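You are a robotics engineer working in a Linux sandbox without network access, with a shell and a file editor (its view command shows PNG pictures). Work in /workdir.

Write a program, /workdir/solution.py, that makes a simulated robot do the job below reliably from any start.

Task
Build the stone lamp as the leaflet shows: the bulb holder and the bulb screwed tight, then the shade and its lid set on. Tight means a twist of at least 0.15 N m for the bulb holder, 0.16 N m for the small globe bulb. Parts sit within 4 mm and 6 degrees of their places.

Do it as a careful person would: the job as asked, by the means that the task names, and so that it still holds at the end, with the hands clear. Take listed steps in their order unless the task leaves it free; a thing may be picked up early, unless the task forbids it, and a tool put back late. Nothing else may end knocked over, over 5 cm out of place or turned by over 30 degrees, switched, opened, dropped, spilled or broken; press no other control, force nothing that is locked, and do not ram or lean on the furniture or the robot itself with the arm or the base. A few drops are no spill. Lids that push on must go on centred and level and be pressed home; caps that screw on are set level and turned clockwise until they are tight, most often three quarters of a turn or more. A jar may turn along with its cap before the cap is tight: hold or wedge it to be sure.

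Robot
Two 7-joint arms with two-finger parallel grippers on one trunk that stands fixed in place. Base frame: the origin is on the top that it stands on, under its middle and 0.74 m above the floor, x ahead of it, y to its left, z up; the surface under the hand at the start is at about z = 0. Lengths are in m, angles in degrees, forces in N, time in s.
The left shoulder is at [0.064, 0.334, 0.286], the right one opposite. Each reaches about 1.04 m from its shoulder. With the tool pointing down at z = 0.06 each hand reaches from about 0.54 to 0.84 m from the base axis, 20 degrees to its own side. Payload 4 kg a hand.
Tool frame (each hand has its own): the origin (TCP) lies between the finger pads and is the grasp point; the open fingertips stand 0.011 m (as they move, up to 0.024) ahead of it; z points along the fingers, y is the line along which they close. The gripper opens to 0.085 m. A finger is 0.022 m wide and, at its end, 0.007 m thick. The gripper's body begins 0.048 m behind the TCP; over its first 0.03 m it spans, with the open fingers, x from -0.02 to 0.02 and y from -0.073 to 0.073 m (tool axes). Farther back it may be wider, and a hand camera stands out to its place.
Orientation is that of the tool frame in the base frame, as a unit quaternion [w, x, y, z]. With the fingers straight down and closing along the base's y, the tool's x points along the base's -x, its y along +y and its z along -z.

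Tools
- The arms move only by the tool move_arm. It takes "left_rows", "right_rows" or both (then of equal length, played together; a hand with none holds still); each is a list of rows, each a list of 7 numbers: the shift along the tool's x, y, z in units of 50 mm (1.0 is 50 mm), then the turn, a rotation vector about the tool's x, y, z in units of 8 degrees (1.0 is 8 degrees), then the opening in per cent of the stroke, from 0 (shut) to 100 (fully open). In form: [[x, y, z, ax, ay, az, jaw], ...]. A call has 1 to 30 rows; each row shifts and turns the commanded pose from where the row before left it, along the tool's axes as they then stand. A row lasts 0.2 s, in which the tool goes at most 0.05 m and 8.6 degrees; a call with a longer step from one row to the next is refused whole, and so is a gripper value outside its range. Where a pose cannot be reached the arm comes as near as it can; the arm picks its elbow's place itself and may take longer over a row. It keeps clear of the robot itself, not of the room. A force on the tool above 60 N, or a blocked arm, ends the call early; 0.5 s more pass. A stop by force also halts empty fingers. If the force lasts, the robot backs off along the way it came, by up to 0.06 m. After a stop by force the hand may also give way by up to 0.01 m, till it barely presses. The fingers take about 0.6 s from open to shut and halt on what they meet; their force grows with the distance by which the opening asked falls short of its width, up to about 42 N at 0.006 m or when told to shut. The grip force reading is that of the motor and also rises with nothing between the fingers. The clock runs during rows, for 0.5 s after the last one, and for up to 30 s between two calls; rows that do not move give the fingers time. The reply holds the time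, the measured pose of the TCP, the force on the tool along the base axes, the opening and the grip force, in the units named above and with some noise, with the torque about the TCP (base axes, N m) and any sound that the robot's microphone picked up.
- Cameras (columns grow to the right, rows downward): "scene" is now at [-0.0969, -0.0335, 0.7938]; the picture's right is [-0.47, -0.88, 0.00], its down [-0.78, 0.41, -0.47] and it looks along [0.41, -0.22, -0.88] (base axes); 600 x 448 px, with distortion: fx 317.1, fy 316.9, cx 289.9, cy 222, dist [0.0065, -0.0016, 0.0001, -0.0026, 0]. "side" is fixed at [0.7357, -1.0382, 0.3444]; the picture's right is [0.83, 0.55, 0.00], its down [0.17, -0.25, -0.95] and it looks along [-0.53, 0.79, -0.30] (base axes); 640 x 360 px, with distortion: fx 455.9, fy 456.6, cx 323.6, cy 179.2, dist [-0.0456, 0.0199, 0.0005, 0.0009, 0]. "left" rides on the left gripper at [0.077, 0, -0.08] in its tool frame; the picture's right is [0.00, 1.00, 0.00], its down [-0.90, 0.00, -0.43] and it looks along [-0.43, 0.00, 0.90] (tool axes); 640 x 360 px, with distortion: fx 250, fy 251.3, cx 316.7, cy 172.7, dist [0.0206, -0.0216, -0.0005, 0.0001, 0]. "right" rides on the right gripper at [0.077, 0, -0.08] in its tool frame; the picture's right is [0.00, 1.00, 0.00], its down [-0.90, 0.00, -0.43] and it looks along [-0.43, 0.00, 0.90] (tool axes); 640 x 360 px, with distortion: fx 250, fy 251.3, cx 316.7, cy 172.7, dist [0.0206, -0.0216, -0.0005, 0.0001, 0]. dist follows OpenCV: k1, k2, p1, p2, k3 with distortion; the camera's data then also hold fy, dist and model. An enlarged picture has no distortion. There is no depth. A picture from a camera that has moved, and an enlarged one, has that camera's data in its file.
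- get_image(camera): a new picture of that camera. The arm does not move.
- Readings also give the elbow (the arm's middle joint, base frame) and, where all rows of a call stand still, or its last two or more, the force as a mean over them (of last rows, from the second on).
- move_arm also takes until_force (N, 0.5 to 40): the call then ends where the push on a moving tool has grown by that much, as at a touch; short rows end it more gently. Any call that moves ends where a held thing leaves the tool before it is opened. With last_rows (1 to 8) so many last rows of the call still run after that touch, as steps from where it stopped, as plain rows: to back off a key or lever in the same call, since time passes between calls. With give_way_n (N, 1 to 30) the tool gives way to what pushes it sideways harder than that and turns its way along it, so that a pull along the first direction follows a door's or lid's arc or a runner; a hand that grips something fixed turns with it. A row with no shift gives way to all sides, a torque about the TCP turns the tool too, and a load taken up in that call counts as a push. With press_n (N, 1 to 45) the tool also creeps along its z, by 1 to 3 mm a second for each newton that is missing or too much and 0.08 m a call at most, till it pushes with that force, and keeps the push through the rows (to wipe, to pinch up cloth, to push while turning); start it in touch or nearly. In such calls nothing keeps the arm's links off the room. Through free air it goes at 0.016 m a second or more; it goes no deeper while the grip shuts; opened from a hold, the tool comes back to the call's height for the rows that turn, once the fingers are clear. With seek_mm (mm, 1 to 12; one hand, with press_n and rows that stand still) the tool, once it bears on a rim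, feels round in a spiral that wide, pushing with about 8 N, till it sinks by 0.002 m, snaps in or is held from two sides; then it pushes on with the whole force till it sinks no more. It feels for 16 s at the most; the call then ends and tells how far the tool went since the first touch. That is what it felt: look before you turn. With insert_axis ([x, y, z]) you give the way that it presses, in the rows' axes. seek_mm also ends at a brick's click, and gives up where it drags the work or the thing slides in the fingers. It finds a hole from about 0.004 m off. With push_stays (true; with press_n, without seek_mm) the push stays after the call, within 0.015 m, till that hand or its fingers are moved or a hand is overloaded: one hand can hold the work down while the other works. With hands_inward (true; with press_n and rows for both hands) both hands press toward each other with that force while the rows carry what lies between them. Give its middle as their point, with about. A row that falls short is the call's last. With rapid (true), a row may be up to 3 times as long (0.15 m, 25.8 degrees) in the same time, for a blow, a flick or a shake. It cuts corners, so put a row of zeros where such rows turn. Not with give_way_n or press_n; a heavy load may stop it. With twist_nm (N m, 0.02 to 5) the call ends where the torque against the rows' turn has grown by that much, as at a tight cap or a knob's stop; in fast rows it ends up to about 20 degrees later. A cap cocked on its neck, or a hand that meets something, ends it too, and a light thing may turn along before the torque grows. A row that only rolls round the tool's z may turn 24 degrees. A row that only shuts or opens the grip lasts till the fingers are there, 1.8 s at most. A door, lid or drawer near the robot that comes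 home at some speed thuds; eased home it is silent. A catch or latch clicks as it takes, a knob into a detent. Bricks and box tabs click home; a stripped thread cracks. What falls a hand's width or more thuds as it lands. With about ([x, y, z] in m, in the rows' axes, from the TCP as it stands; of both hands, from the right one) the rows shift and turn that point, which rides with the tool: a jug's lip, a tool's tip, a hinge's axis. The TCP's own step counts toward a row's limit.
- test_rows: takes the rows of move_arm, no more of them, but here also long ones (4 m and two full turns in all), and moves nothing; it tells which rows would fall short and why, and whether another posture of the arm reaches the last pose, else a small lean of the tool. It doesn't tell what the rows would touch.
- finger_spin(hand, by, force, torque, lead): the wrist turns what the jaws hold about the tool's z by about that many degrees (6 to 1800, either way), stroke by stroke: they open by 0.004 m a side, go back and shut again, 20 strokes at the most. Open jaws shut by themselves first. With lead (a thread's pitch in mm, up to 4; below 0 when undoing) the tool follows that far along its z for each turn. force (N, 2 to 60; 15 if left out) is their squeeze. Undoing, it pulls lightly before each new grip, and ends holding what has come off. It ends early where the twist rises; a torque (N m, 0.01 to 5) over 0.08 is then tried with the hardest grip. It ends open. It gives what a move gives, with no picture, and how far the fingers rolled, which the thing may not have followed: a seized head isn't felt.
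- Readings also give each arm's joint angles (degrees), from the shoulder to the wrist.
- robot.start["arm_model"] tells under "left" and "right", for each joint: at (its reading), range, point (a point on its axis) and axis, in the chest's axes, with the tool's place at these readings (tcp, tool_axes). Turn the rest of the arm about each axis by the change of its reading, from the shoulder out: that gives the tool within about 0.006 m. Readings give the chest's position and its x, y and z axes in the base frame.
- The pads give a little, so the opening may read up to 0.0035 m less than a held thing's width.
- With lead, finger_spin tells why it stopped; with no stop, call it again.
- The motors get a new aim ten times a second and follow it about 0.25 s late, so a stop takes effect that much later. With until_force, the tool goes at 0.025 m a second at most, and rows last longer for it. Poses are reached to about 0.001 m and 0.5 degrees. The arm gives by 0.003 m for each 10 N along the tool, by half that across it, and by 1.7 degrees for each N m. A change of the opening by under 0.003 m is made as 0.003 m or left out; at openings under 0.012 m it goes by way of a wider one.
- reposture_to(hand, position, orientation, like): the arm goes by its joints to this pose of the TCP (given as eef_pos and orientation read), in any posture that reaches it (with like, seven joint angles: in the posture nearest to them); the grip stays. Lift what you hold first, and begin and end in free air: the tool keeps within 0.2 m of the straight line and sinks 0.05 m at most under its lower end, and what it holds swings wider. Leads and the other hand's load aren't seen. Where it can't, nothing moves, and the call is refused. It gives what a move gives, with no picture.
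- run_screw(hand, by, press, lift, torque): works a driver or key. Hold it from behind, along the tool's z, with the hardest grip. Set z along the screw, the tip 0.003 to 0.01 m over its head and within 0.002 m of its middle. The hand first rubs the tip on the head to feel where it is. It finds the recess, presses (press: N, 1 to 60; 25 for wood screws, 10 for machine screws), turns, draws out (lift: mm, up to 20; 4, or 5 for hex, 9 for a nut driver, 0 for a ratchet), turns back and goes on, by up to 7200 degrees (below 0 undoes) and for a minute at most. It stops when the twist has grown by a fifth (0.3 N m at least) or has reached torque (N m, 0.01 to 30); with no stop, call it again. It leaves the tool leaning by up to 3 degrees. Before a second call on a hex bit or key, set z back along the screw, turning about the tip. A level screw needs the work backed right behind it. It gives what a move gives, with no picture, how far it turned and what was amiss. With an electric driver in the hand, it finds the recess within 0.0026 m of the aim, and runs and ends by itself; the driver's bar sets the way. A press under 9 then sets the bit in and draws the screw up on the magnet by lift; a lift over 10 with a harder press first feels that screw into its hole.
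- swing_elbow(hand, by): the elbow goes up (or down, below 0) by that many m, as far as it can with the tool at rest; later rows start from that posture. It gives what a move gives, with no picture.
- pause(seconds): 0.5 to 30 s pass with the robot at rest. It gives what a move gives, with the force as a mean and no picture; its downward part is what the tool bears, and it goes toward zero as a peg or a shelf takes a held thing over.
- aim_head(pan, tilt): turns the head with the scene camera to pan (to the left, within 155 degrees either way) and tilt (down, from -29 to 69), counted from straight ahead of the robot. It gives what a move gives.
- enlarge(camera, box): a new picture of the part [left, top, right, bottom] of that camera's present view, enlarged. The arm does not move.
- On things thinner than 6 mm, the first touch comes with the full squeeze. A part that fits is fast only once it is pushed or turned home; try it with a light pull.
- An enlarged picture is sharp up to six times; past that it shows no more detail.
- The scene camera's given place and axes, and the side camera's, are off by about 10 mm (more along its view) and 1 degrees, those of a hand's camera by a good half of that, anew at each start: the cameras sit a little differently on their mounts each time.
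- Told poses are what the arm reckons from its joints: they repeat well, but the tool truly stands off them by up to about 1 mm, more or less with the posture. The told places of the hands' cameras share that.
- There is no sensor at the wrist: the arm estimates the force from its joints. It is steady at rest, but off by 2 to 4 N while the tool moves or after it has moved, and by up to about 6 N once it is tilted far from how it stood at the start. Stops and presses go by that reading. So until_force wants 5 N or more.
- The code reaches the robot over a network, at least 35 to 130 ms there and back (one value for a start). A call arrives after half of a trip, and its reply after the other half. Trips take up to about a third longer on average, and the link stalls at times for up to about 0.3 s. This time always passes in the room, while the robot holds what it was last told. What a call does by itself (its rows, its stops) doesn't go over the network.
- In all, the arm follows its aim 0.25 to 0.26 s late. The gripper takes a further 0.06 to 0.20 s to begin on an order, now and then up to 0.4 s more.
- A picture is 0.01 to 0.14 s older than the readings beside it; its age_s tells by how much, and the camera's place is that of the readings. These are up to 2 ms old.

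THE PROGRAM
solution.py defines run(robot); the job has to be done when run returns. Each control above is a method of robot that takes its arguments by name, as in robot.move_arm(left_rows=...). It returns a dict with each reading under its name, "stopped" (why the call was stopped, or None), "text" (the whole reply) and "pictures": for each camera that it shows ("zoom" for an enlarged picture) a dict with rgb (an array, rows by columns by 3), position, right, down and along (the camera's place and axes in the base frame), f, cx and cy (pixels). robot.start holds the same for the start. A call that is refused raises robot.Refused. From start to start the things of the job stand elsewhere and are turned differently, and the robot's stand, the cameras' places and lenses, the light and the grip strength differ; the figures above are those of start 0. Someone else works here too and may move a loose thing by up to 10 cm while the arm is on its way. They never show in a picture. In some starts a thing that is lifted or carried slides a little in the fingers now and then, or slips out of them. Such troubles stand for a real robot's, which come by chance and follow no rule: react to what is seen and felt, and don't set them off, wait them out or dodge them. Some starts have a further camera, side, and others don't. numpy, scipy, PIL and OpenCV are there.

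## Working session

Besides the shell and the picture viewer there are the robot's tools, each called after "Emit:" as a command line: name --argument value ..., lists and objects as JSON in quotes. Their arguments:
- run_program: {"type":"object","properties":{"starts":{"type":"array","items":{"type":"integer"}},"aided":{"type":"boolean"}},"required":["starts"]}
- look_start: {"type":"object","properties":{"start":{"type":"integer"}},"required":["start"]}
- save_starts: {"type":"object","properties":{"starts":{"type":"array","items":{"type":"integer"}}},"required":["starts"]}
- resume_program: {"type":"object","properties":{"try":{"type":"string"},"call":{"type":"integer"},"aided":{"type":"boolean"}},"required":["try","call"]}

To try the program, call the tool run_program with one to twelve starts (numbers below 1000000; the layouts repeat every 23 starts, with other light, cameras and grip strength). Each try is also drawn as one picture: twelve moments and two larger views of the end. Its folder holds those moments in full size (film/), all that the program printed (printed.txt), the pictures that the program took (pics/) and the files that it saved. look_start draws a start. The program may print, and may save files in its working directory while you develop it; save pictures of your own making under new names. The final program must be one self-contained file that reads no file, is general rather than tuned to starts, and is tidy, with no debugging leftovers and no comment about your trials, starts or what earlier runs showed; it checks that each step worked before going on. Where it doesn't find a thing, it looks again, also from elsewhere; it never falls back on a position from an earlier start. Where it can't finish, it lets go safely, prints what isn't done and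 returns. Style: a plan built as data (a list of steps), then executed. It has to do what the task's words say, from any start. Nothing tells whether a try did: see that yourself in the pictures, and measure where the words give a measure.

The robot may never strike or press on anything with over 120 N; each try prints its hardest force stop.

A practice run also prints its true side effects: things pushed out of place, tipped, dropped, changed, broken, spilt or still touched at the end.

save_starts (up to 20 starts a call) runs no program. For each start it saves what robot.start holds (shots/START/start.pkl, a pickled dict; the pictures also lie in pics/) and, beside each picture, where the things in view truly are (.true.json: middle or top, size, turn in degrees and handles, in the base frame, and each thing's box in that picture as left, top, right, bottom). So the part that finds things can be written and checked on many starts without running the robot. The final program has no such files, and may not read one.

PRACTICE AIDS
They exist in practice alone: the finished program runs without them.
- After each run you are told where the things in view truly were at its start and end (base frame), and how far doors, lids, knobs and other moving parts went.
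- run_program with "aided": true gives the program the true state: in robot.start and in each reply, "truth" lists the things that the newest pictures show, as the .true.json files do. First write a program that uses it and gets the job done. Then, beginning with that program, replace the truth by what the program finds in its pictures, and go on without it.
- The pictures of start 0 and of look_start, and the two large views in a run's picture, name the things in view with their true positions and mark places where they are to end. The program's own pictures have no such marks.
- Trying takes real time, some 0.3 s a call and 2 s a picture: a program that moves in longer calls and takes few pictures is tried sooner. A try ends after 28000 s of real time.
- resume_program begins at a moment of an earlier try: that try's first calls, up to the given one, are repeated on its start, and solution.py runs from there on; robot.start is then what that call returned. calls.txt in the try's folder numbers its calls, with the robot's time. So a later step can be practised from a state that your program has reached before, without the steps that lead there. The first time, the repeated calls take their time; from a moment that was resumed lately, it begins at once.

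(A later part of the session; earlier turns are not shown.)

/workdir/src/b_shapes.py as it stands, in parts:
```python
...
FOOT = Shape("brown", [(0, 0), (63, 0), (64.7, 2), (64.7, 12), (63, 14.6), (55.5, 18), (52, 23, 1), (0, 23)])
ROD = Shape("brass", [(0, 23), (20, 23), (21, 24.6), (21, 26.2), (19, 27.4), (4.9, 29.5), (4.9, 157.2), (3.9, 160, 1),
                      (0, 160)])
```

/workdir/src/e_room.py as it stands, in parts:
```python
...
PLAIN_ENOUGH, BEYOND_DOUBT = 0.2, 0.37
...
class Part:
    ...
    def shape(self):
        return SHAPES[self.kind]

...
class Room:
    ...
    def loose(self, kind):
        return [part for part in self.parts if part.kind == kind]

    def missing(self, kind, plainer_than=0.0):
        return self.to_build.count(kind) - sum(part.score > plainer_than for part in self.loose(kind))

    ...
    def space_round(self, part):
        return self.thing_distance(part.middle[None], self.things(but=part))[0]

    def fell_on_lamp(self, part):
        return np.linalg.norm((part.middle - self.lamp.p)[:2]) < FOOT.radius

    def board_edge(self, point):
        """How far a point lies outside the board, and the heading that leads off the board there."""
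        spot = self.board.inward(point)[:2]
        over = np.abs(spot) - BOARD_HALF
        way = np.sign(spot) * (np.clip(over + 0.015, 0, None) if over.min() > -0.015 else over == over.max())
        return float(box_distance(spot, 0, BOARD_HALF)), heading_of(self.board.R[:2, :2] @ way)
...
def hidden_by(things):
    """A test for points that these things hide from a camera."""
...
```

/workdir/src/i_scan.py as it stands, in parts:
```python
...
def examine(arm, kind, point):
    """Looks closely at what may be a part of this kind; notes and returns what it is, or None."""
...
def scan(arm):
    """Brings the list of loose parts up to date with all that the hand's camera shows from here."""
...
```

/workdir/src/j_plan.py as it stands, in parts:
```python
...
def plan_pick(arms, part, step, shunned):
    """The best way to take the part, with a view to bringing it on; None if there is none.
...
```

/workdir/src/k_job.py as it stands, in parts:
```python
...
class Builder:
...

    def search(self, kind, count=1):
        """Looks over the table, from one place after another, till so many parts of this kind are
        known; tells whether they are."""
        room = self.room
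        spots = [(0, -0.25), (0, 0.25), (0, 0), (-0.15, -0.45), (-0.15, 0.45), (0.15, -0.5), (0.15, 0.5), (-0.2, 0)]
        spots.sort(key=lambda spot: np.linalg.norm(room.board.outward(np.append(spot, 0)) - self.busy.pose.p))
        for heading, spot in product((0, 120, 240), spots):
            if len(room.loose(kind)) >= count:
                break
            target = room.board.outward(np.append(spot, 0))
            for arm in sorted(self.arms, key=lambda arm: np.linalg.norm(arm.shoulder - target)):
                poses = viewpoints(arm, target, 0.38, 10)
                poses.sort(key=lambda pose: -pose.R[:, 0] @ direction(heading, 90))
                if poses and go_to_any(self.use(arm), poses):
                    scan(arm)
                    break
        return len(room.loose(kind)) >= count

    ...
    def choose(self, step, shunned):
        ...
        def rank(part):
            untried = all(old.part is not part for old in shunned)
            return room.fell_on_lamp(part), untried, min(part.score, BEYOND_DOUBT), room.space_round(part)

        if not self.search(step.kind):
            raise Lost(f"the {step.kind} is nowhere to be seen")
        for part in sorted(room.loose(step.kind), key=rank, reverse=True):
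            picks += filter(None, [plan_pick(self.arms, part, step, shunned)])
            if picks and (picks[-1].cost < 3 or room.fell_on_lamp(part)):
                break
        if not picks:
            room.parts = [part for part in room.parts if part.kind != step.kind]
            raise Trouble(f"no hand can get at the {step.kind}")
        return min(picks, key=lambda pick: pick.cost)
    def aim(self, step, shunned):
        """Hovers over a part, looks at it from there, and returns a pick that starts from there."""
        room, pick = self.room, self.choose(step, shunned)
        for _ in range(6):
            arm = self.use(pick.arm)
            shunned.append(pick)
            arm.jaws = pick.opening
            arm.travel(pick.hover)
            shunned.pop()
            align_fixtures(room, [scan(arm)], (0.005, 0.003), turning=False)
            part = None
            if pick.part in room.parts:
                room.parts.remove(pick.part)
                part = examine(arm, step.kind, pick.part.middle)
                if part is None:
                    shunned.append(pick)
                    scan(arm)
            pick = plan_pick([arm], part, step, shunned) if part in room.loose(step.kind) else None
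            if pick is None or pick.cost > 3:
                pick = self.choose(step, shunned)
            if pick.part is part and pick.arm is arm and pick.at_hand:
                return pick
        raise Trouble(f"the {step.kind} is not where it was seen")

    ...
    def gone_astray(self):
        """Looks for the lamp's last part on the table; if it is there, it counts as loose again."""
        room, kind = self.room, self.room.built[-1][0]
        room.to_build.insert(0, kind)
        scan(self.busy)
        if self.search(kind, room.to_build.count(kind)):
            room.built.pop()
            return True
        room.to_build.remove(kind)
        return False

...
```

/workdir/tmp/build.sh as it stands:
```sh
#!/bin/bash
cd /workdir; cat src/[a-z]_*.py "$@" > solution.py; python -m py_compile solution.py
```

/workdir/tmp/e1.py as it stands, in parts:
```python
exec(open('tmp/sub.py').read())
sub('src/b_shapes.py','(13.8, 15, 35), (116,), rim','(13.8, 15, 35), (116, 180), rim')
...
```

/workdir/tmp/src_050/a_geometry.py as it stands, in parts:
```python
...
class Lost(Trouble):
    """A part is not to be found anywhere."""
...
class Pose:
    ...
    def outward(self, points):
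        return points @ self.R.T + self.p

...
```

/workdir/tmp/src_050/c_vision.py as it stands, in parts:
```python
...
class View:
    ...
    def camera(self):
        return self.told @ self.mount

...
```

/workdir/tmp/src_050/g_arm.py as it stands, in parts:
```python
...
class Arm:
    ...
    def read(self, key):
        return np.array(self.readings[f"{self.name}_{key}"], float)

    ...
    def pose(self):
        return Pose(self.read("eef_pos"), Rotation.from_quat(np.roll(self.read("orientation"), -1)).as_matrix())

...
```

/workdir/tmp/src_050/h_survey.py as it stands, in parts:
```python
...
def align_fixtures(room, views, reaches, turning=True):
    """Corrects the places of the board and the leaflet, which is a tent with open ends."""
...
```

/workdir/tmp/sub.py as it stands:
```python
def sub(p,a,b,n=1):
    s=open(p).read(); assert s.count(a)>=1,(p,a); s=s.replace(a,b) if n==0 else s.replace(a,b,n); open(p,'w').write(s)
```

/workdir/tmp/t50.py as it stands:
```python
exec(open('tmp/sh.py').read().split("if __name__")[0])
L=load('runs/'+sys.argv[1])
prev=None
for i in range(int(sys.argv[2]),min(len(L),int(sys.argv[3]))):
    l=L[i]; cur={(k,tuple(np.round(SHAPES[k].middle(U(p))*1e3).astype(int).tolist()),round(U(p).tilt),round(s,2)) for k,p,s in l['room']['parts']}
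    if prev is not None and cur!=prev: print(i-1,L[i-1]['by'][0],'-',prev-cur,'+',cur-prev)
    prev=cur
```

```bash
cd /workdir; for s in 99 95; do echo "== $s"; grep -v "lamp pic\|grip pic" runs/052_start$s/dbg.txt | cut -c1-210 | sed -n '4,60p'; done
```

```text
== 99
   inspect pic 65 seated ['m0.46 off2.3 dz-1.3 tilt0.8']
## 66 Done put the green stone on
1 spacer left pic 70 at [229.1, -374.6, 16.5] tilt 0 score 0.6 lean 32.0 slant 32 cost 1.03 space 17.5 slack 40 err [1.1, 1.4, -0.5] tilt 0/0
## 73 Trying again to put the spacer on: TEST perch on green stone.
   inspect pic 75 not on the lamp ['m0.05 off0.4 dz-0.1 tilt5.7', 'm0.06 off0.5 dz-0.2 tilt4.2']
## 78 Trying again to put the spacer on: it is not on the lamp.
1 spacer left pic 79 at [276.7, -217.5, 59.0] tilt 0 score 0.28 lean 32.0 slant 32 cost 1.82 space 11.8 slack 24 err [10.7, -3.5, 0.0] tilt 0/0
## 80 Trying again to put the spacer on: the jaws closed to 0 mm, which is not the spacer's width.
1 spacer left pic 82 at [344.9, -423.6, 16.5] tilt 0 score 0.59 lean 32.0 slant 32 cost 1.04 space 12.8 slack 20 err [0.9, 1.4, -0.5] tilt 0/0
   ! left move_arm ['until_force'] 292.9 stopped in row 30 (left hand): the force on the tool changed by as muc  [248.9, -208.8, 91.4] 
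   release z 49.9 F [0.6 2.3 1.6]
   inspect pic 86 seated ['m0.42 off5.4 dz3.1 tilt26.8', 'm0.18 off2.3 dz1.7 tilt22.6']
## 87 Done put the spacer on
2 red stone left pic 88 at [368.9, 92.7, 18.5] tilt 0 score 0.54 lean 32.0 slant 32 cost 0.63 space 19.2 slack 17 err [-0.1, 0.7, -0.5] tilt 0/0
   ! left move_arm ['until_force'] 342.8 stopped in row 29 (left hand): the force on the tool changed by as muc  [246.9, -211.7, 95.7] 
   release z 59.1 F [-1.1  0.3  2.5]
   inspect pic 92 askew ['m0.67 off3.6 dz2.1 tilt1.8', 'm0.37 off3.8 dz2.7 tilt2.9']
## 115 Done put the red stone on
3 spacer left pic 116 at [282.0, -405.4, 16.5] tilt 0 score 0.56 lean 32.0 slant 32 cost 1.04 space 21.1 slack 23 err [1.0, 1.6, -0.5] tilt 0/0
## 119 Trying again to put the spacer on: TEST perch on red stone.
   inspect pic 121 not on the lamp ['m0.04 off0.7 dz-0.4 tilt9.2', 'm0.04 off0.4 dz0.2 tilt24.7']
## 148 Stopped put the spacer on: the spacer is nowhere to be seen
== 95
   inspect pic 69 seated ['m0.51 off0.9 dz-0.1 tilt1.0']
## 70 Done put the green stone on
1 spacer right pic 71 at [417.5, 19.8, 10.3] tilt 44 score 0.49 lean 45.0 slant 1 cost 1.38 space 5.2 slack 26 err [-0.5, -0.2, -0.7] tilt 44/43
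no perch possible 9.999999747378752e-05
   release z 48.7 F [-1.4  0.6 -0.1]
   inspect pic 74 seated ['m0.68 off0.5 dz-0.2 tilt0.9']
## 75 Done put the spacer on
2 red stone right pic 79 at [167.0, 423.5, 13.8] tilt 18 score 0.41 lean 45.0 slant 30 cost 0.74 space 16.4 slack 33 err [0.0, -0.5, -0.2] tilt 18/18
   ! right move_arm [] 246.3 stopped in row 3 (right hand): the held thing left the tool; the comma  [172.1, 420.3, 89.3] 
## 80 Trying again to put the red stone on: the red stone slipped out of the right hand.
2 red stone left pic 85 at [161.5, 423.6, 14.2] tilt 20 score 0.47 lean 32.0 slant 48 cost 1.21 space 31.2 slack 2 err [0.5, 1.6, -0.8] tilt 20/19
   release z 52.9 F [-0.4 -2.7 -0.6]
   inspect pic 90 seated ['m0.58 off1.2 dz-0.7 tilt1.0']
## 91 Done put the red stone on
3 spacer left pic 96 at [226.7, -194.8, 16.5] tilt 0 score 0.47 lean 32.0 slant 32 cost 1.03 space 11.7 slack 19 err [0.7, 2.2, -0.5] tilt 0/0
## 101 Trying again to put the spacer on: TEST perch on red stone.
   inspect pic 104 not on the lamp ['m0.03 off3.0 dz1.6 tilt13.8', 'm0.02 off2.4 dz1.7 tilt11.6']
## 116 Trying again to put the spacer on: it is not on the lamp.
3 spacer left pic 123 at [396.3, -232.1, 16.5] tilt 0 score 0.34 lean 32.0 slant 32 cost 1.02 space 18.2 slack 24 err [0.3, 1.9, -0.5] tilt 0/0
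   ! left move_arm ['until_force'] 490.8 stopped in row 3 (left hand): the force on the tool changed by as much  [250.0, 92.9, 198.8] 
   ! left move_arm ['until_force'] 501.9 stopped in row 4 (left hand): the force on the tool changed by as much  [251.8, 92.1, 111.1] 
   release z 73.1 F [-0.9  0.5 -1.1]
   inspect pic 129 askew ['m0.11 off2.4 dz1.4 tilt9.0', 'm0.19 off4.1 dz3.0 tilt18.8']
## 142 Trying again to put the spacer on: it is askew.
3 spacer left pic 144 at [264.8, 87.0, 81.0] tilt 0 score 0.35 lean 15.0 slant 15 cost 1.7 space 5.4 slack 17 err [-0.2, 1.0, 0.0] tilt 0/0
   ! left move_arm ['until_force'] 606.7 stopped in row 26 (left hand): the force on the tool changed by as muc  [251.4, 89.7, 112.5] 
   release z 73.5 F [-0.8  0.9  0. ]
   inspect pic 150 askew ['m0.18 off3.4 dz2.1 tilt31.5', 'm0.10 off1.0 dz-0.7 tilt0.9']
## 207 Done put the spacer on
4 blue stone right pic 212 at [262.8, 390.7, 18.5] tilt 0 score 0.43 lean 32.0 slant 32 cost 0.64 space 20.6 slack 33 err [-0.2, -0.3, -0.5] tilt 0/0
   ! right move_arm ['until_force'] 863.8 stopped in row 4 (right hand): the force on the tool changed by as muc  [246.6, 81.9, 196.8] 
   ! right move_arm ['press_n', 'seek_mm', 'insert_axis'] 871.4 stopped in row 10 (right hand): it sank and bears again, or is held fr  [246.2, 80.4, 119.2] 
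   ! right move_arm ['until_force'] 872.5 stopped in row 2 (right hand): the force on the tool changed by as muc  [246.2, 80.2, 119.1] 
   release z 80.5 F [ 0.2 -0.2  1. ]
   inspect pic 216 askew ['m0.18 off3.9 dz2.3 tilt5.5', 'm0.00 off1.0 dz0.7 tilt2.2']
## 282 Done put the blue stone on
5 spacer right pic 284 at [378.3, -338.3, 4.5] tilt 0 score 0.45 lean 15.0 slant 15 cost 1.0 space 35.8 slack 16 err [-0.7, -0.3, -0.5] tilt 0/0
## 287 Trying again to put the spacer on: TEST perch on blue stone.
   inspect pic 290 not on the lamp ['m0.02 off0.7 dz-0.4 tilt6.4', 'm0.03 off0.5 dz-0.3 tilt3.4']
## 296 Trying again to put the spacer on: it is not on the lamp.
5 spacer left pic 303 at [251.2, -15.2, 16.5] tilt 0 score 0.46 lean 0.0 slant 0 cost 0.93 space 14.9 slack 16 err [0.2, 1.8, -0.5] tilt 0/0
   ! left move_arm [] 1266.8 stopped in row 3 (left hand): the held thing left the tool; the comman  [250.9, -14.9, 97.8] 
## 304 Trying again to put the spacer on: the spacer slipped out of the left hand.
5 spacer left SLIDE [53.1, -14.2, 0.0] pic 310 at [251.4, -15.9, 16.5] slant 0
   ! left move_arm ['until_force'] 1320.3 stopped in row 11 (left hand): the force on the tool changed by as muc  [251.8, -15.1, 44.9] 
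## 311 Trying again to put the spacer on: the spacer was hemmed in and had to be slid out first.
5 spacer left pic 322 at [298.3, -29.3, 16.5] tilt 0 score 0.48 lean 0.0 slant 0 cost 0.92 space 21.2 slack 20 err [0.3, 1.7, -0.5] tilt 0/0
   ! left move_arm ['until_force'] 1392.3 stopped in row 6 (left hand): the force on the tool changed by as much  [245.8, 86.1, 188.1] 
   ! left move_arm ['press_n', 'seek_mm', 'insert_axis'] 1403.5 stopped in row 10 (left hand): it sank and bears again, or is held fro  [245.0, 86.7, 140.5] 
   ! left move_arm ['until_force'] 1404.6 stopped in row 2 (left hand): the force on the tool changed by as much  [245.2, 86.4, 140.3] 
   release z 101.8 F [0.2 0.3 0.8]
   inspect pic 326 not on the lamp ['m0.03 off0.4 dz0.2 tilt4.5', 'm0.03 off1.5 dz-0.8 tilt7.7']
## 386 Done put the spacer on
6 yellow stone right pic 387 at [358.8, 361.4, 18.5] tilt 0 score 0.48 lean 32.0 slant 32 cost 0.63 space 16.7 slack 27 err [-0.2, -0.6, -0.5] tilt 0/0
## 388 Trying again to put the yellow stone on: the jaws closed to 0 mm, which is not the yellow stone's width.
6 yellow stone right pic 397 at [300.5, 371.2, 18.5] tilt 0 score 0.52 lean 32.0 slant 32 cost 0.63 space 44.4 slack 35 err [0.5, -0.8, -0.5] tilt 0/0
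   ! right move_arm ['until_force'] 1705.8 stopped in row 16 (right hand): the force on the tool changed by as mu  [250.5, 85.3, 150.8] 
```

```bash
cd /workdir; python tmp/t50.py 052_start99 72 83; echo; python tmp/t50.py 052_start95 100 124;  python tmp/sh.py 052_start99 4 74 76 77 78 79 80 81 75; cp tmp/a.png tmp/b.png; python tmp/sh.py 052_start95 4 103 104 105 106 107 108 115 116 117 118 119 120; python -c "
import cv2,numpy as np
cv2.imwrite('tmp/a.png',np.vstack([cv2.imread('tmp/b.png'),cv2.imread('tmp/a.png')]))"
```

```text
77 examine - set() + {('spacer', (265, -212, 59), 0, 0.61)}
78 scan - {('spacer', (265, -212, 59), 0, 0.61)} + set()
81 scan - {('spacer', (344, -423, 17), 0, 0.62)} + set()

115 examine - set() + {('spacer', (264, 87, 81), 0, 0.35)}
117 examine - {('spacer', (264, 87, 81), 0, 0.35)} + set()
118 examine - set() + {('spacer', (276, 78, 40), 0, 0.23)}
122 examine - {('spacer', (397, -234, 17), 0, 0.51)} + set()
```

View /workdir/tmp/a.png

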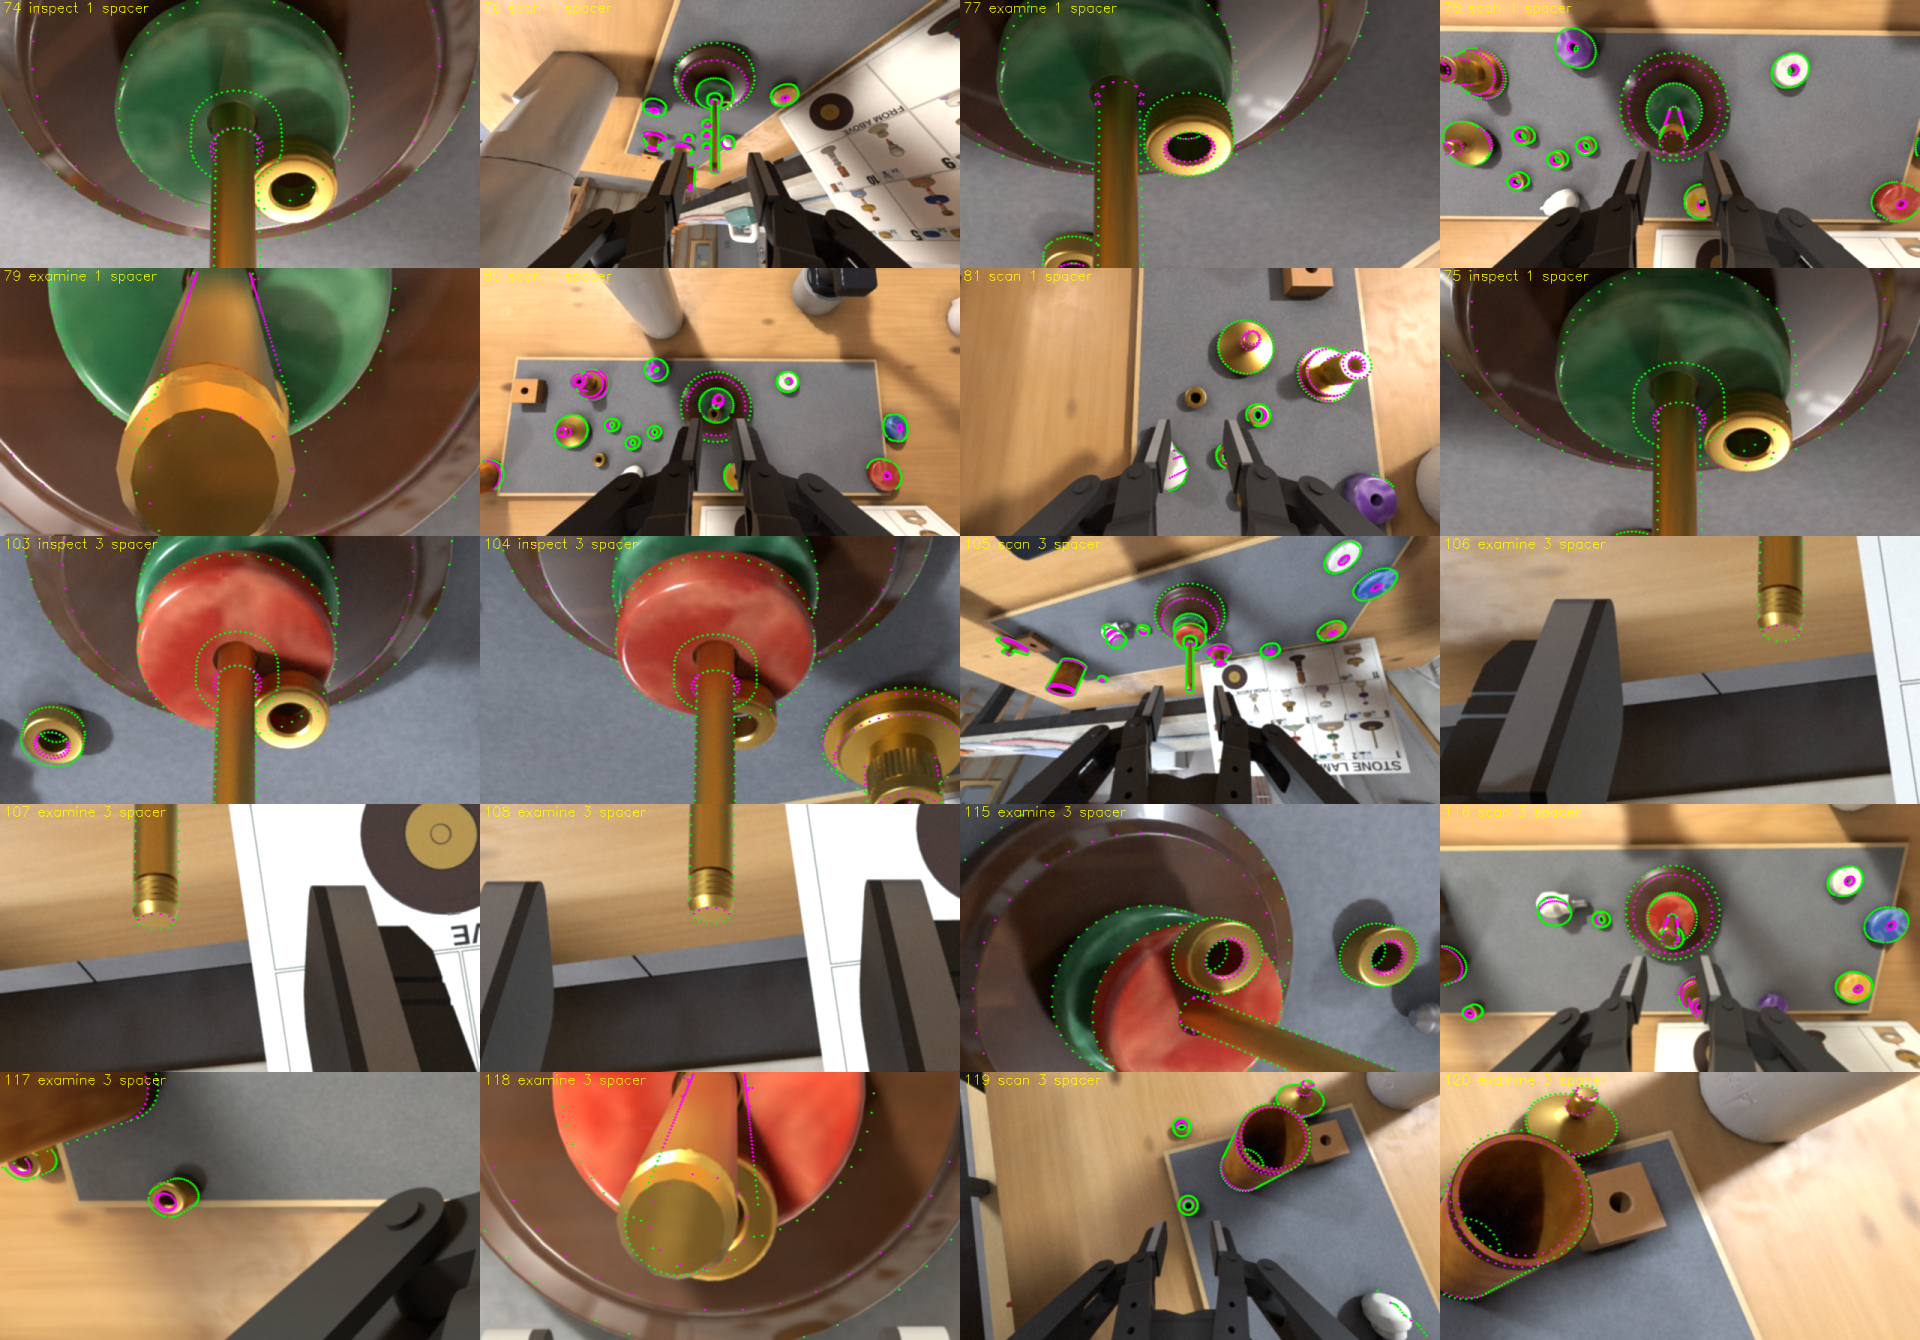

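```bash
cd /workdir; python - <<'E'
exec(open('tmp/sub.py').read())
sub('src/k_job.py','''            return room.fell_on_lamp(part), untried, min(part.score, BEYOND_DOUBT), room.space_round(part)

        if not self.search(step.kind):
            raise Lost(f"the {step.kind} is nowhere to be seen")
        for part in sorted(room.loose(step.kind), key=rank, reverse=True):
            picks += filter(None, [plan_pick(self.arms, part, step, shunned)])
            if picks and (picks[-1].cost < 3 or room.fell_on_lamp(part)):
                break
        if not picks:
            room.parts = [part for part in room.parts if part.kind != step.kind]
''','''            return untried, min(part.score, BEYOND_DOUBT), room.space_round(part)

        self.search(step.kind)
        parts = list(filter(room.fell_on_lamp, room.loose(step.kind))) or room.loose(step.kind)
        if not parts:
            raise Lost(f"the {step.kind} is nowhere to be seen")
        for part in sorted(parts, key=rank, reverse=True):
            picks += filter(None, [plan_pick(self.arms, part, step, shunned)])
            if picks and picks[-1].cost < 3:
                break
        if not picks:
            room.parts = [part for part in room.parts if part not in parts]
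''')
sub('src/k_job.py','''    def search(self, kind, count=1):
        """Looks over the table, from one place after another, till so many parts of this kind are
        known; tells whether they are."""''','''    def search(self, kind):
        """Looks over the table, from one place after another, till all loose parts of this kind are
        known; tells whether they are."""''')
sub('src/k_job.py','''            if len(room.loose(kind)) >= count:''','''            if room.missing(kind) <= 0:''')
sub('src/k_job.py','''        return len(room.loose(kind)) >= count''','''        return room.missing(kind) <= 0''')
sub('src/k_job.py','''self.search(kind, room.to_build.count(kind))''','''self.search(kind)''')
sub('src/k_job.py','''            align_fixtures(room, [scan(arm)], (0.005, 0.003), turning=False)
            part = None
            if pick.part in room.parts:
                room.parts.remove(pick.part)
                part = examine(arm, step.kind, pick.part.middle)
''','''            view, part = scan(arm), pick.part
            align_fixtures(room, [view], (0.005, 0.003), turning=False)
            if part in room.parts and not room.behind_rod(part, view):
                room.parts.remove(part)
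                part = examine(arm, step.kind, part.middle)
''')
sub('src/e_room.py','''< FOOT.radius
''','''< FOOT.radius

    def behind_rod(self, part, view):
        """Whether the part lies on the lamp, with the rod between it and the camera."""
        hidden = hidden_by([(ROD, self.lamp)])(view, part.pose.outward(part.shape.skin))
        return self.fell_on_lamp(part) and hidden.mean() > 0.2
''')
E
for s in 92 93; do echo "== $s"; grep -v "lamp pic\|grip pic\|release z\|Done" runs/052_start$s/dbg.txt | cut -c1-170 | sed -n '3,70p' | grep -v "stone left\|stone right\|seated"; done
```

```text
== 92
1 spacer right pic 67 at [357.5, -631.3, 4.5] tilt 0 score 0.67 lean 32.0 slant 32 cost 1.08 space 21.0 slack 14 err [-0.5, 0.7, -0.5] tilt 0/0
## 70 Trying again to put the spacer on: TEST perch on green stone.
1 spacer left pic 73 at [332.3, -188.3, 59.0] tilt 0 score 0.25 lean 15.0 slant 15 cost 1.96 space 7.2 slack 20 err [-2.7, 7.7, 0.0] tilt 0/0
3 spacer right pic 85 at [398.0, -420.6, 16.5] tilt 0 score 0.68 lean 32.0 slant 32 cost 1.09 space 14.3 slack 12 err [-0.0, 0.4, -0.5] tilt 0/0
## 88 Trying again to put the spacer on: TEST perch on red stone.
   inspect pic 91 not on the lamp ['m0.02 off0.3 dz-0.2 tilt2.0', 'm0.00 off2.3 dz1.7 tilt15.1']
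## 93 Trying again to put the spacer on: it is not on the lamp.
3 spacer left pic 94 at [334.9, -195.8, 81.0] tilt 0 score 0.33 lean 15.0 slant 15 cost 1.68 space 6.1 slack 23 err [0.9, 0.2, -0.0] tilt 0/0
5 spacer right pic 104 at [501.2, -465.9, 16.5] tilt 0 score 0.51 lean 0.0 slant 0 cost 0.92 space 14.6 slack 24 err [0.2, 0.1, -0.5] tilt 0/0
## 107 Trying again to put the spacer on: TEST perch on blue stone.
   inspect pic 109 not on the lamp ['m0.00 off0.7 dz-0.4 tilt13.4', 'm0.01 off2.5 dz1.8 tilt8.7']
## 112 Trying again to put the spacer on: it is not on the lamp.
5 spacer left pic 113 at [367.5, -214.4, 103.0] tilt 0 score 0.4 lean 15.0 slant 15 cost 5.42 space 6.7 slack 27 err [0.5, 0.6, -0.0] tilt 0/0
   ! right move_arm ['until_force'] 642.8 stopped in row 6 (right hand): the force on the tool changed by as muc  [346.6, -219.0, 187.7] 
   ! right move_arm ['press_n', 'seek_mm', 'insert_axis'] 653.1 stopped in row 10 (right hand): it sank and bears again, or is held fr  [346.1, -220.5, 132.2] 
7 spacer right pic 123 at [416.7, -528.8, 16.5] tilt 0 score 0.51 lean 0.0 slant 0 cost 0.85 space 15.7 slack 15 err [-0.3, 0.2, -0.5] tilt 0/0
## 126 Trying again to put the spacer on: TEST perch on yellow stone.
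7 spacer right pic 131 at [450.4, -430.4, 16.5] tilt 0 score 0.48 lean 0.0 slant 0 cost 0.85 space 25.0 slack 17 err [-0.6, 0.6, -0.5] tilt 0/0
   ! left move_arm ['until_force'] 774.1 stopped in row 4 (left hand): the force on the tool changed by as much  [340.8, -212.7, 197.4] 
   ! left move_arm ['press_n', 'seek_mm', 'insert_axis'] 779.3 stopped in row 10 (left hand): it sank and bears again, or is held fro  [340.4, -212.3, 155.9] 
9 spacer right pic 141 at [452.7, -213.9, 16.5] tilt 0 score 0.49 lean 0.0 slant 0 cost 0.85 space 15.0 slack 17 err [-0.3, 0.1, -0.5] tilt 0/0
   ! right move_arm [] 823.9 None thud [362.4, -215.1, 172.7] 
   ! right move_arm [] 825.5 None thud, thud [362.4, -215.1, 172.7] 
## 144 Trying again to put the spacer on: TEST perch on purple stone.
   ! right move_arm [] 830.0 None thud [285.1, -232.4, 314.4] 
   inspect pic 146 not on the lamp ['m0.01 off1.6 dz1.0 tilt7.1', 'm0.02 off0.6 dz-0.4 tilt5.8']
## 172 Stopped put the spacer on: the spacer is nowhere to be seen
== 93
## 64 Trying again to put the green stone on: the jaws closed to 0 mm, which is not the green stone's width.
   ! right move_arm ['until_force'] 166.8 stopped in row 19 (right hand): the force on the tool changed by as mu  [247.8, 278.2, 134.2] 
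   inspect pic 71 askew ['m0.57 off4.7 dz-1.3 tilt0.3', 'm0.62 off4.6 dz-2.1 tilt0.5']
1 spacer right pic 142 at [359.0, -167.5, 4.5] tilt 0 score 0.72 lean 32.0 slant 32 cost 1.14 space 32.2 slack 9 err [-1.0, 0.5, -0.5] tilt 0/0
## 145 Trying again to put the spacer on: the right hand does not get where it should.
   ! right move_arm ['until_force'] 529.4 stopped in row 15 (right hand): the force on the tool changed by as mu  [283.4, -10.0, 40.2] 
1 spacer right pic 148 at [285.9, -9.9, 16.5] tilt 0 score 0.67 lean 32.0 slant 32 cost 1.1 space 24.3 slack 17 err [-0.1, 0.1, -0.5] tilt 0/0
   ! left move_arm ['until_force'] 627.0 stopped in row 6 (left hand): the force on the tool changed by as much  [251.5, 283.1, 187.8] 
3 spacer right pic 163 at [352.9, 44.4, 16.5] tilt 0 score 0.67 lean 32.0 slant 32 cost 1.02 space 27.3 slack 20 err [-1.1, 0.4, -0.5] tilt 0/0
## 166 Trying again to put the spacer on: TEST perch on red stone.
3 spacer right pic 175 at [228.8, 267.7, 81.0] tilt 0 score 0.5 lean 15.0 slant 15 cost 1.78 space 5.4 slack 31 err [-0.2, 0.7, -0.0] tilt 0/0
   ! right move_arm ['until_force'] 744.5 stopped in row 3 (right hand): the force on the tool changed by as muc  [247.8, 273.8, 200.9] 
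5 spacer right pic 188 at [374.8, 189.2, 16.5] tilt 0 score 0.44 lean 0.0 slant 0 cost 0.96 space 17.9 slack 17 err [-0.2, -0.8, -0.5] tilt 0/0
## 191 Trying again to put the spacer on: TEST perch on blue stone.
   inspect pic 194 not on the lamp ['m-0.00 off1.2 dz-0.6 tilt12.0', 'm0.01 off1.2 dz0.9 tilt4.1']
## 198 Trying again to put the spacer on: it is not on the lamp.
5 spacer right SLIDE [53.1, 14.2, 0.0] pic 215 at [265.2, 288.1, 103.0] slant 45
## 216 Trying again to put the spacer on: the spacer was hemmed in and had to be slid out first.
5 spacer right pic 221 at [308.9, 192.2, 16.5] tilt 0 score 0.37 lean 0.0 slant 0 cost 0.98 space 16.3 slack 39 err [-1.1, 0.2, -0.5] tilt 0/0
   ! right move_arm ['until_force'] 1197.8 stopped in row 18 (right hand): the force on the tool changed by as mu  [247.9, 276.5, 143.5] 
7 spacer right pic 232 at [256.8, 184.4, 16.5] tilt 0 score 0.54 lean 0.0 slant 0 cost 0.94 space 17.4 slack 22 err [-0.2, -0.6, -0.5] tilt 0/0
## 235 Trying again to put the spacer on: TEST perch on yellow stone.
   inspect pic 237 not on the lamp ['m0.04 off2.2 dz1.4 tilt23.3', 'm0.10 off0.9 dz0.6 tilt10.4']
## 240 Trying again to put the spacer on: it is not on the lamp.
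7 spacer left SLIDE [53.1, 14.2, 0.0] pic 245 at [268.3, 285.8, 125.0] slant 45
   ! left move_arm ['until_force'] 1335.6 stopped in row 10 (left hand): the force on the tool changed by as muc  [274.8, 295.8, 152.6] 
## 246 Trying again to put the spacer on: the spacer was hemmed in and had to be slid out first.
7 spacer right pic 253 at [337.7, 313.1, 16.5] tilt 0 score 0.42 lean 0.0 slant 0 cost 1.22 space 10.3 slack 20 err [0.7, 0.1, -0.5] tilt 0/0
9 spacer right pic 264 at [368.1, 300.6, 16.5] tilt 0 score 0.53 lean 15.0 slant 15 cost 0.98 space 21.0 slack 39 err [-0.9, 0.6, -0.5] tilt 0/180
## 267 Trying again to put the spacer on: TEST perch on purple stone.
9 spacer right pic 270 at [261.8, 283.7, 147.0] tilt 0 score 0.45 lean 0.0 slant 0 cost 5.26 space 6.7 slack 33 err [-1.2, -0.3, 1.0] tilt 0/180
   ! right move_arm ['until_force'] 1548.0 stopped in row 7 (right hand): the force on the tool changed by as muc  [246.0, 285.0, 189.6] 
   ! right move_arm ['press_n', 'seek_mm', 'insert_axis'] 1555.5 stopped in row 10 (right hand): it sank and bears again, or is held fr  [246.2, 282.8, 170.0] 
```

```bash
cd /workdir; tmp/build.sh tmp/dev.py tmp/x13.py
```

```text
(no output)
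```

Emit:
run_program --starts '[99,95,98]' --aided true

```text
start 99: the program ran to its end; ended at 2011 s after 794 calls; force stops 0; side effects: none; picture: runs/053_start99/film.png
truly, at the start (base frame, m): green stone disc middle [0.145, 0.079, 0.017], turned -8.0 degrees; brass spacer middle [0.281, -0.407, 0.017], turned -17.0 degrees; red stone disc middle [0.369, 0.092, 0.019], turned -100.0 degrees; brass spacer middle [0.313, -0.367, 0.017], turned 106.0 degrees; blue stone disc middle [0.285, 0.13, 0.013], turned -36.0 degrees; brass spacer middle [0.386, -0.494, 0.017], turned -56.0 degrees; yellow stone disc middle [0.371, -0.176, 0.019], turned 169.0 degrees; brass spacer middle [0.294, -0.328, 0.017], turned 179.0 degrees; purple stone disc middle [0.176, -0.329, 0.019], turned -77.0 degrees; brass spacer middle [0.228, -0.376, 0.017], turned 108.0 degrees; white stone disc middle [0.198, -0.077, 0.019], turned -155.0 degrees; amber lamp shade middle [0.378, -0.64, 0.039], turned -153.0 degrees; brass shade lid middle [0.292, -0.478, 0.026], turned -90.0 degrees; bulb holder middle [0.205, -0.451, 0.03], turned 22.0 degrees; small globe bulb middle [0.375, -0.371, 0.025], turned -103.0 degrees; lamp leaflet middle [0.527, -0.03, 0.133], turned -90.0 degrees
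truly, at the end (base frame, m): green stone disc middle [0.245, -0.215, 0.048], turned 33.0 degrees; brass spacer middle [0.245, -0.215, 0.103], turned -80.0 degrees; red stone disc middle [0.245, -0.216, 0.07], turned 81.0 degrees; brass spacer middle [0.421, -0.225, 0.005], turned 97.0 degrees; blue stone disc middle [0.245, -0.215, 0.092], turned 112.0 degrees; brass spacer middle [0.245, -0.215, 0.059], turned -8.0 degrees; yellow stone disc middle [0.245, -0.215, 0.114], turned -175.0 degrees; brass spacer middle [0.246, -0.215, 0.125], turned 163.0 degrees; purple stone disc middle [0.245, -0.215, 0.136], turned -78.0 degrees; brass spacer middle [0.245, -0.215, 0.081], turned 82.0 degrees; white stone disc middle [0.198, -0.077, 0.019], turned -155.0 degrees; amber lamp shade middle [0.378, -0.64, 0.039], turned -153.0 degrees; brass shade lid middle [0.292, -0.478, 0.026], turned -90.0 degrees; bulb holder middle [0.205, -0.451, 0.03], turned 22.0 degrees; small globe bulb middle [0.375, -0.371, 0.025], turned -103.0 degrees
Trying again to put the green stone on: the green stone slipped out of the left hand.
Trying again to put the spacer on: TEST perch on red stone.
Trying again to put the spacer on: TEST perch on blue stone.
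Trying again to put the spacer on: TEST perch on yellow stone.
Trying again to put the spacer on: it is not on the lamp.
Trying again to put the spacer on: no hand can get at the spacer.
Trying again to put the spacer on: the spacer was hemmed in and had to be slid out first.
Trying again to put the spacer on: the spacer is not where it was seen.
Trying again to put the spacer on: the spacer is not where it was seen.
Trying again to put the spacer on: the spacer is not where it was seen.
Trying again to put the spacer on: the spacer is not where it was seen.
Trying again to put the spacer on: the spacer is not where it was seen.
Trying again to put the spacer on: the spacer is not where it was seen.
Trying again to put the spacer on: the spacer is not where it was seen.
Trying again to put the spacer on: the spacer is not where it was seen.
Stopped put the spacer on: it did not work in several attempts
cpu 614 t 2010.8 pics 294 calls 500 built 9

start 95: the program ran to its end; ended at 1093 s after 371 calls; force stops 0; side effects: none; picture: runs/053_start95/film.png
truly, at the start (base frame, m): green stone disc middle [0.325, 0.291, 0.019], turned -180.0 degrees; brass spacer middle [0.396, -0.234, 0.017], turned -140.0 degrees; red stone disc middle [0.167, 0.424, 0.014], turned -164.0 degrees; brass spacer middle [0.379, -0.338, 0.005], turned -26.0 degrees; blue stone disc middle [0.263, 0.391, 0.019], turned 131.0 degrees; brass spacer middle [0.226, -0.197, 0.017], turned -67.0 degrees; yellow stone disc middle [0.359, 0.362, 0.019], turned -90.0 degrees; brass spacer middle [0.418, 0.02, 0.011], turned -35.0 degrees; purple stone disc middle [0.392, 0.243, 0.019], turned -100.0 degrees; brass spacer middle [0.251, -0.017, 0.017], turned 34.0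 degrees; white stone disc middle [0.202, 0.322, 0.019], turned -82.0 degrees; amber lamp shade middle [0.317, -0.261, 0.051], turned -142.0 degrees; brass shade lid middle [0.219, -0.332, 0.02], turned 84.0 degrees; bulb holder middle [0.371, 0.122, 0.03], turned 103.0 degrees; small globe bulb middle [0.229, -0.061, 0.025], turned 132.0 degrees; lamp leaflet middle [0.527, 0.27, 0.133], turned -90.0 degrees
truly, at the end (base frame, m): green stone disc middle [0.245, 0.085, 0.048], turned -165.0 degrees; brass spacer middle [0.396, -0.234, 0.017], turned -140.0 degrees; red stone disc middle [0.244, 0.085, 0.07], turned -163.0 degrees; brass spacer middle [0.379, -0.338, 0.005], turned -26.0 degrees; blue stone disc middle [0.263, 0.391, 0.019], turned 131.0 degrees; brass spacer middle [0.281, 0.081, 0.047], turned -103.0 degrees; yellow stone disc middle [0.359, 0.362, 0.019], turned -90.0 degrees; brass spacer middle [0.245, 0.086, 0.059], turned 111.0 degrees; purple stone disc middle [0.392, 0.243, 0.019], turned -100.0 degrees; brass spacer middle [0.251, -0.017, 0.017], turned 34.0 degrees; white stone disc middle [0.202, 0.322, 0.019], turned -82.0 degrees; amber lamp shade middle [0.317, -0.261, 0.051], turned -142.0 degrees; brass shade lid middle [0.219, -0.332, 0.02], turned 84.0 degrees; bulb holder middle [0.371, 0.122, 0.03], turned 103.0 degrees; small globe bulb middle [0.229, -0.061, 0.025], turned 132.0 degrees; lamp leaflet middle [0.527, 0.27, 0.133], turned -90.0 degrees
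truly, parts that move: iron heat dial turns from 0 (shut) to 270 (open) degrees: 0 at the start, 0 to 0 on the way, 0 at the end
Trying again to put the spacer on: TEST perch on red stone.
Trying again to put the spacer on: it is not on the lamp.
Trying again to put the spacer on: the spacer was hemmed in and had to be slid out first.
Trying again to put the spacer on: no hand can get at the spacer.
Trying again to put the spacer on: no hand can get at the spacer.
Trying again to put the spacer on: no hand can get at the spacer.
Trying again to put the spacer on: no hand can get at the spacer.
Trying again to put the spacer on: no hand can get at the spacer.
Trying again to put the spacer on: no hand can get at the spacer.
Trying again to put the spacer on: no hand can get at the spacer.
Trying again to put the spacer on: no hand can get at the spacer.
Stopped put the spacer on: it did not work in several attempts
cpu 884 t 1093.2 pics 212 calls 159 built 3

start 98: the program ran to its end; ended at 657 s after 365 calls; force stops 0; side effects: none; picture: runs/053_start98/film.png
truly, at the start (base frame, m): green stone disc middle [0.336, 0.351, 0.019], turned -173.0 degrees; brass spacer middle [0.267, -0.22, 0.017], turned 154.0 degrees; red stone disc middle [0.219, 0.266, 0.019], turned -48.0 degrees; brass spacer middle [0.407, -0.059, 0.017], turned 109.0 degrees; blue stone disc middle [0.178, 0.163, 0.019], turned 34.0 degrees; brass spacer middle [0.388, -0.294, 0.017], turned -114.0 degrees; yellow stone disc middle [0.241, 0.37, 0.015], turned 25.0 degrees; brass spacer middle [0.238, -0.06, 0.017], turned 69.0 degrees; purple stone disc middle [0.386, 0.048, 0.019], turned -78.0 degrees; brass spacer middle [0.42, -0.101, 0.011], turned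 90.0 degrees; white stone disc middle [0.152, 0.364, 0.016], turned -25.0 degrees; amber lamp shade middle [0.376, -0.389, 0.045], turned -80.0 degrees; brass shade lid middle [0.396, -0.196, 0.026], turned -57.0 degrees; bulb holder middle [0.186, -0.15, 0.03], turned 151.0 degrees; small globe bulb middle [0.285, -0.351, 0.025], turned -114.0 degrees; lamp leaflet middle [0.524, 0.205, 0.133], turned -90.0 degrees
truly, at the end (base frame, m): green stone disc middle [0.246, 0.035, 0.048], turned -158.0 degrees; brass spacer middle [0.246, 0.035, 0.059], turned 98.0 degrees; red stone disc middle [0.246, 0.035, 0.07], turned -49.0 degrees; brass spacer middle [0.895, -0.069, -0.509], turned -2.0 degrees; blue stone disc middle [0.245, 0.035, 0.092], turned 21.0 degrees; brass spacer middle [0.245, 0.035, 0.081], turned -141.0 degrees; yellow stone disc middle [0.241, 0.37, 0.015], turned 26.0 degrees; brass spacer middle [0.238, -0.06, 0.017], turned 69.0 degrees; purple stone disc middle [0.386, 0.048, 0.019], turned -78.0 degrees; brass spacer middle [0.42, -0.101, 0.011], turned 90.0 degrees; white stone disc middle [0.152, 0.364, 0.015], turned -25.0 degrees; amber lamp shade middle [0.376, -0.389, 0.045], turned -80.0 degrees; brass shade lid middle [0.396, -0.196, 0.026], turned -57.0 degrees; bulb holder middle [0.186, -0.15, 0.03], turned 151.0 degrees; small globe bulb middle [0.285, -0.351, 0.025], turned -114.0 degrees; lamp leaflet middle [0.524, 0.205, 0.133], turned -90.0 degrees
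truly, parts that move: iron heat dial turns from 0 (shut) to 270 (open) degrees: 0 at the start, 0 to 0 on the way, 0 at the end
Trying again to put the spacer on: TEST perch on green stone.
Trying again to put the spacer on: TEST perch on red stone.
Trying again to put the spacer on: TEST perch on blue stone.
Stopped put the spacer on: the spacer is nowhere to be seen
cpu 127 t 656.9 pics 132 calls 233 built 6
```

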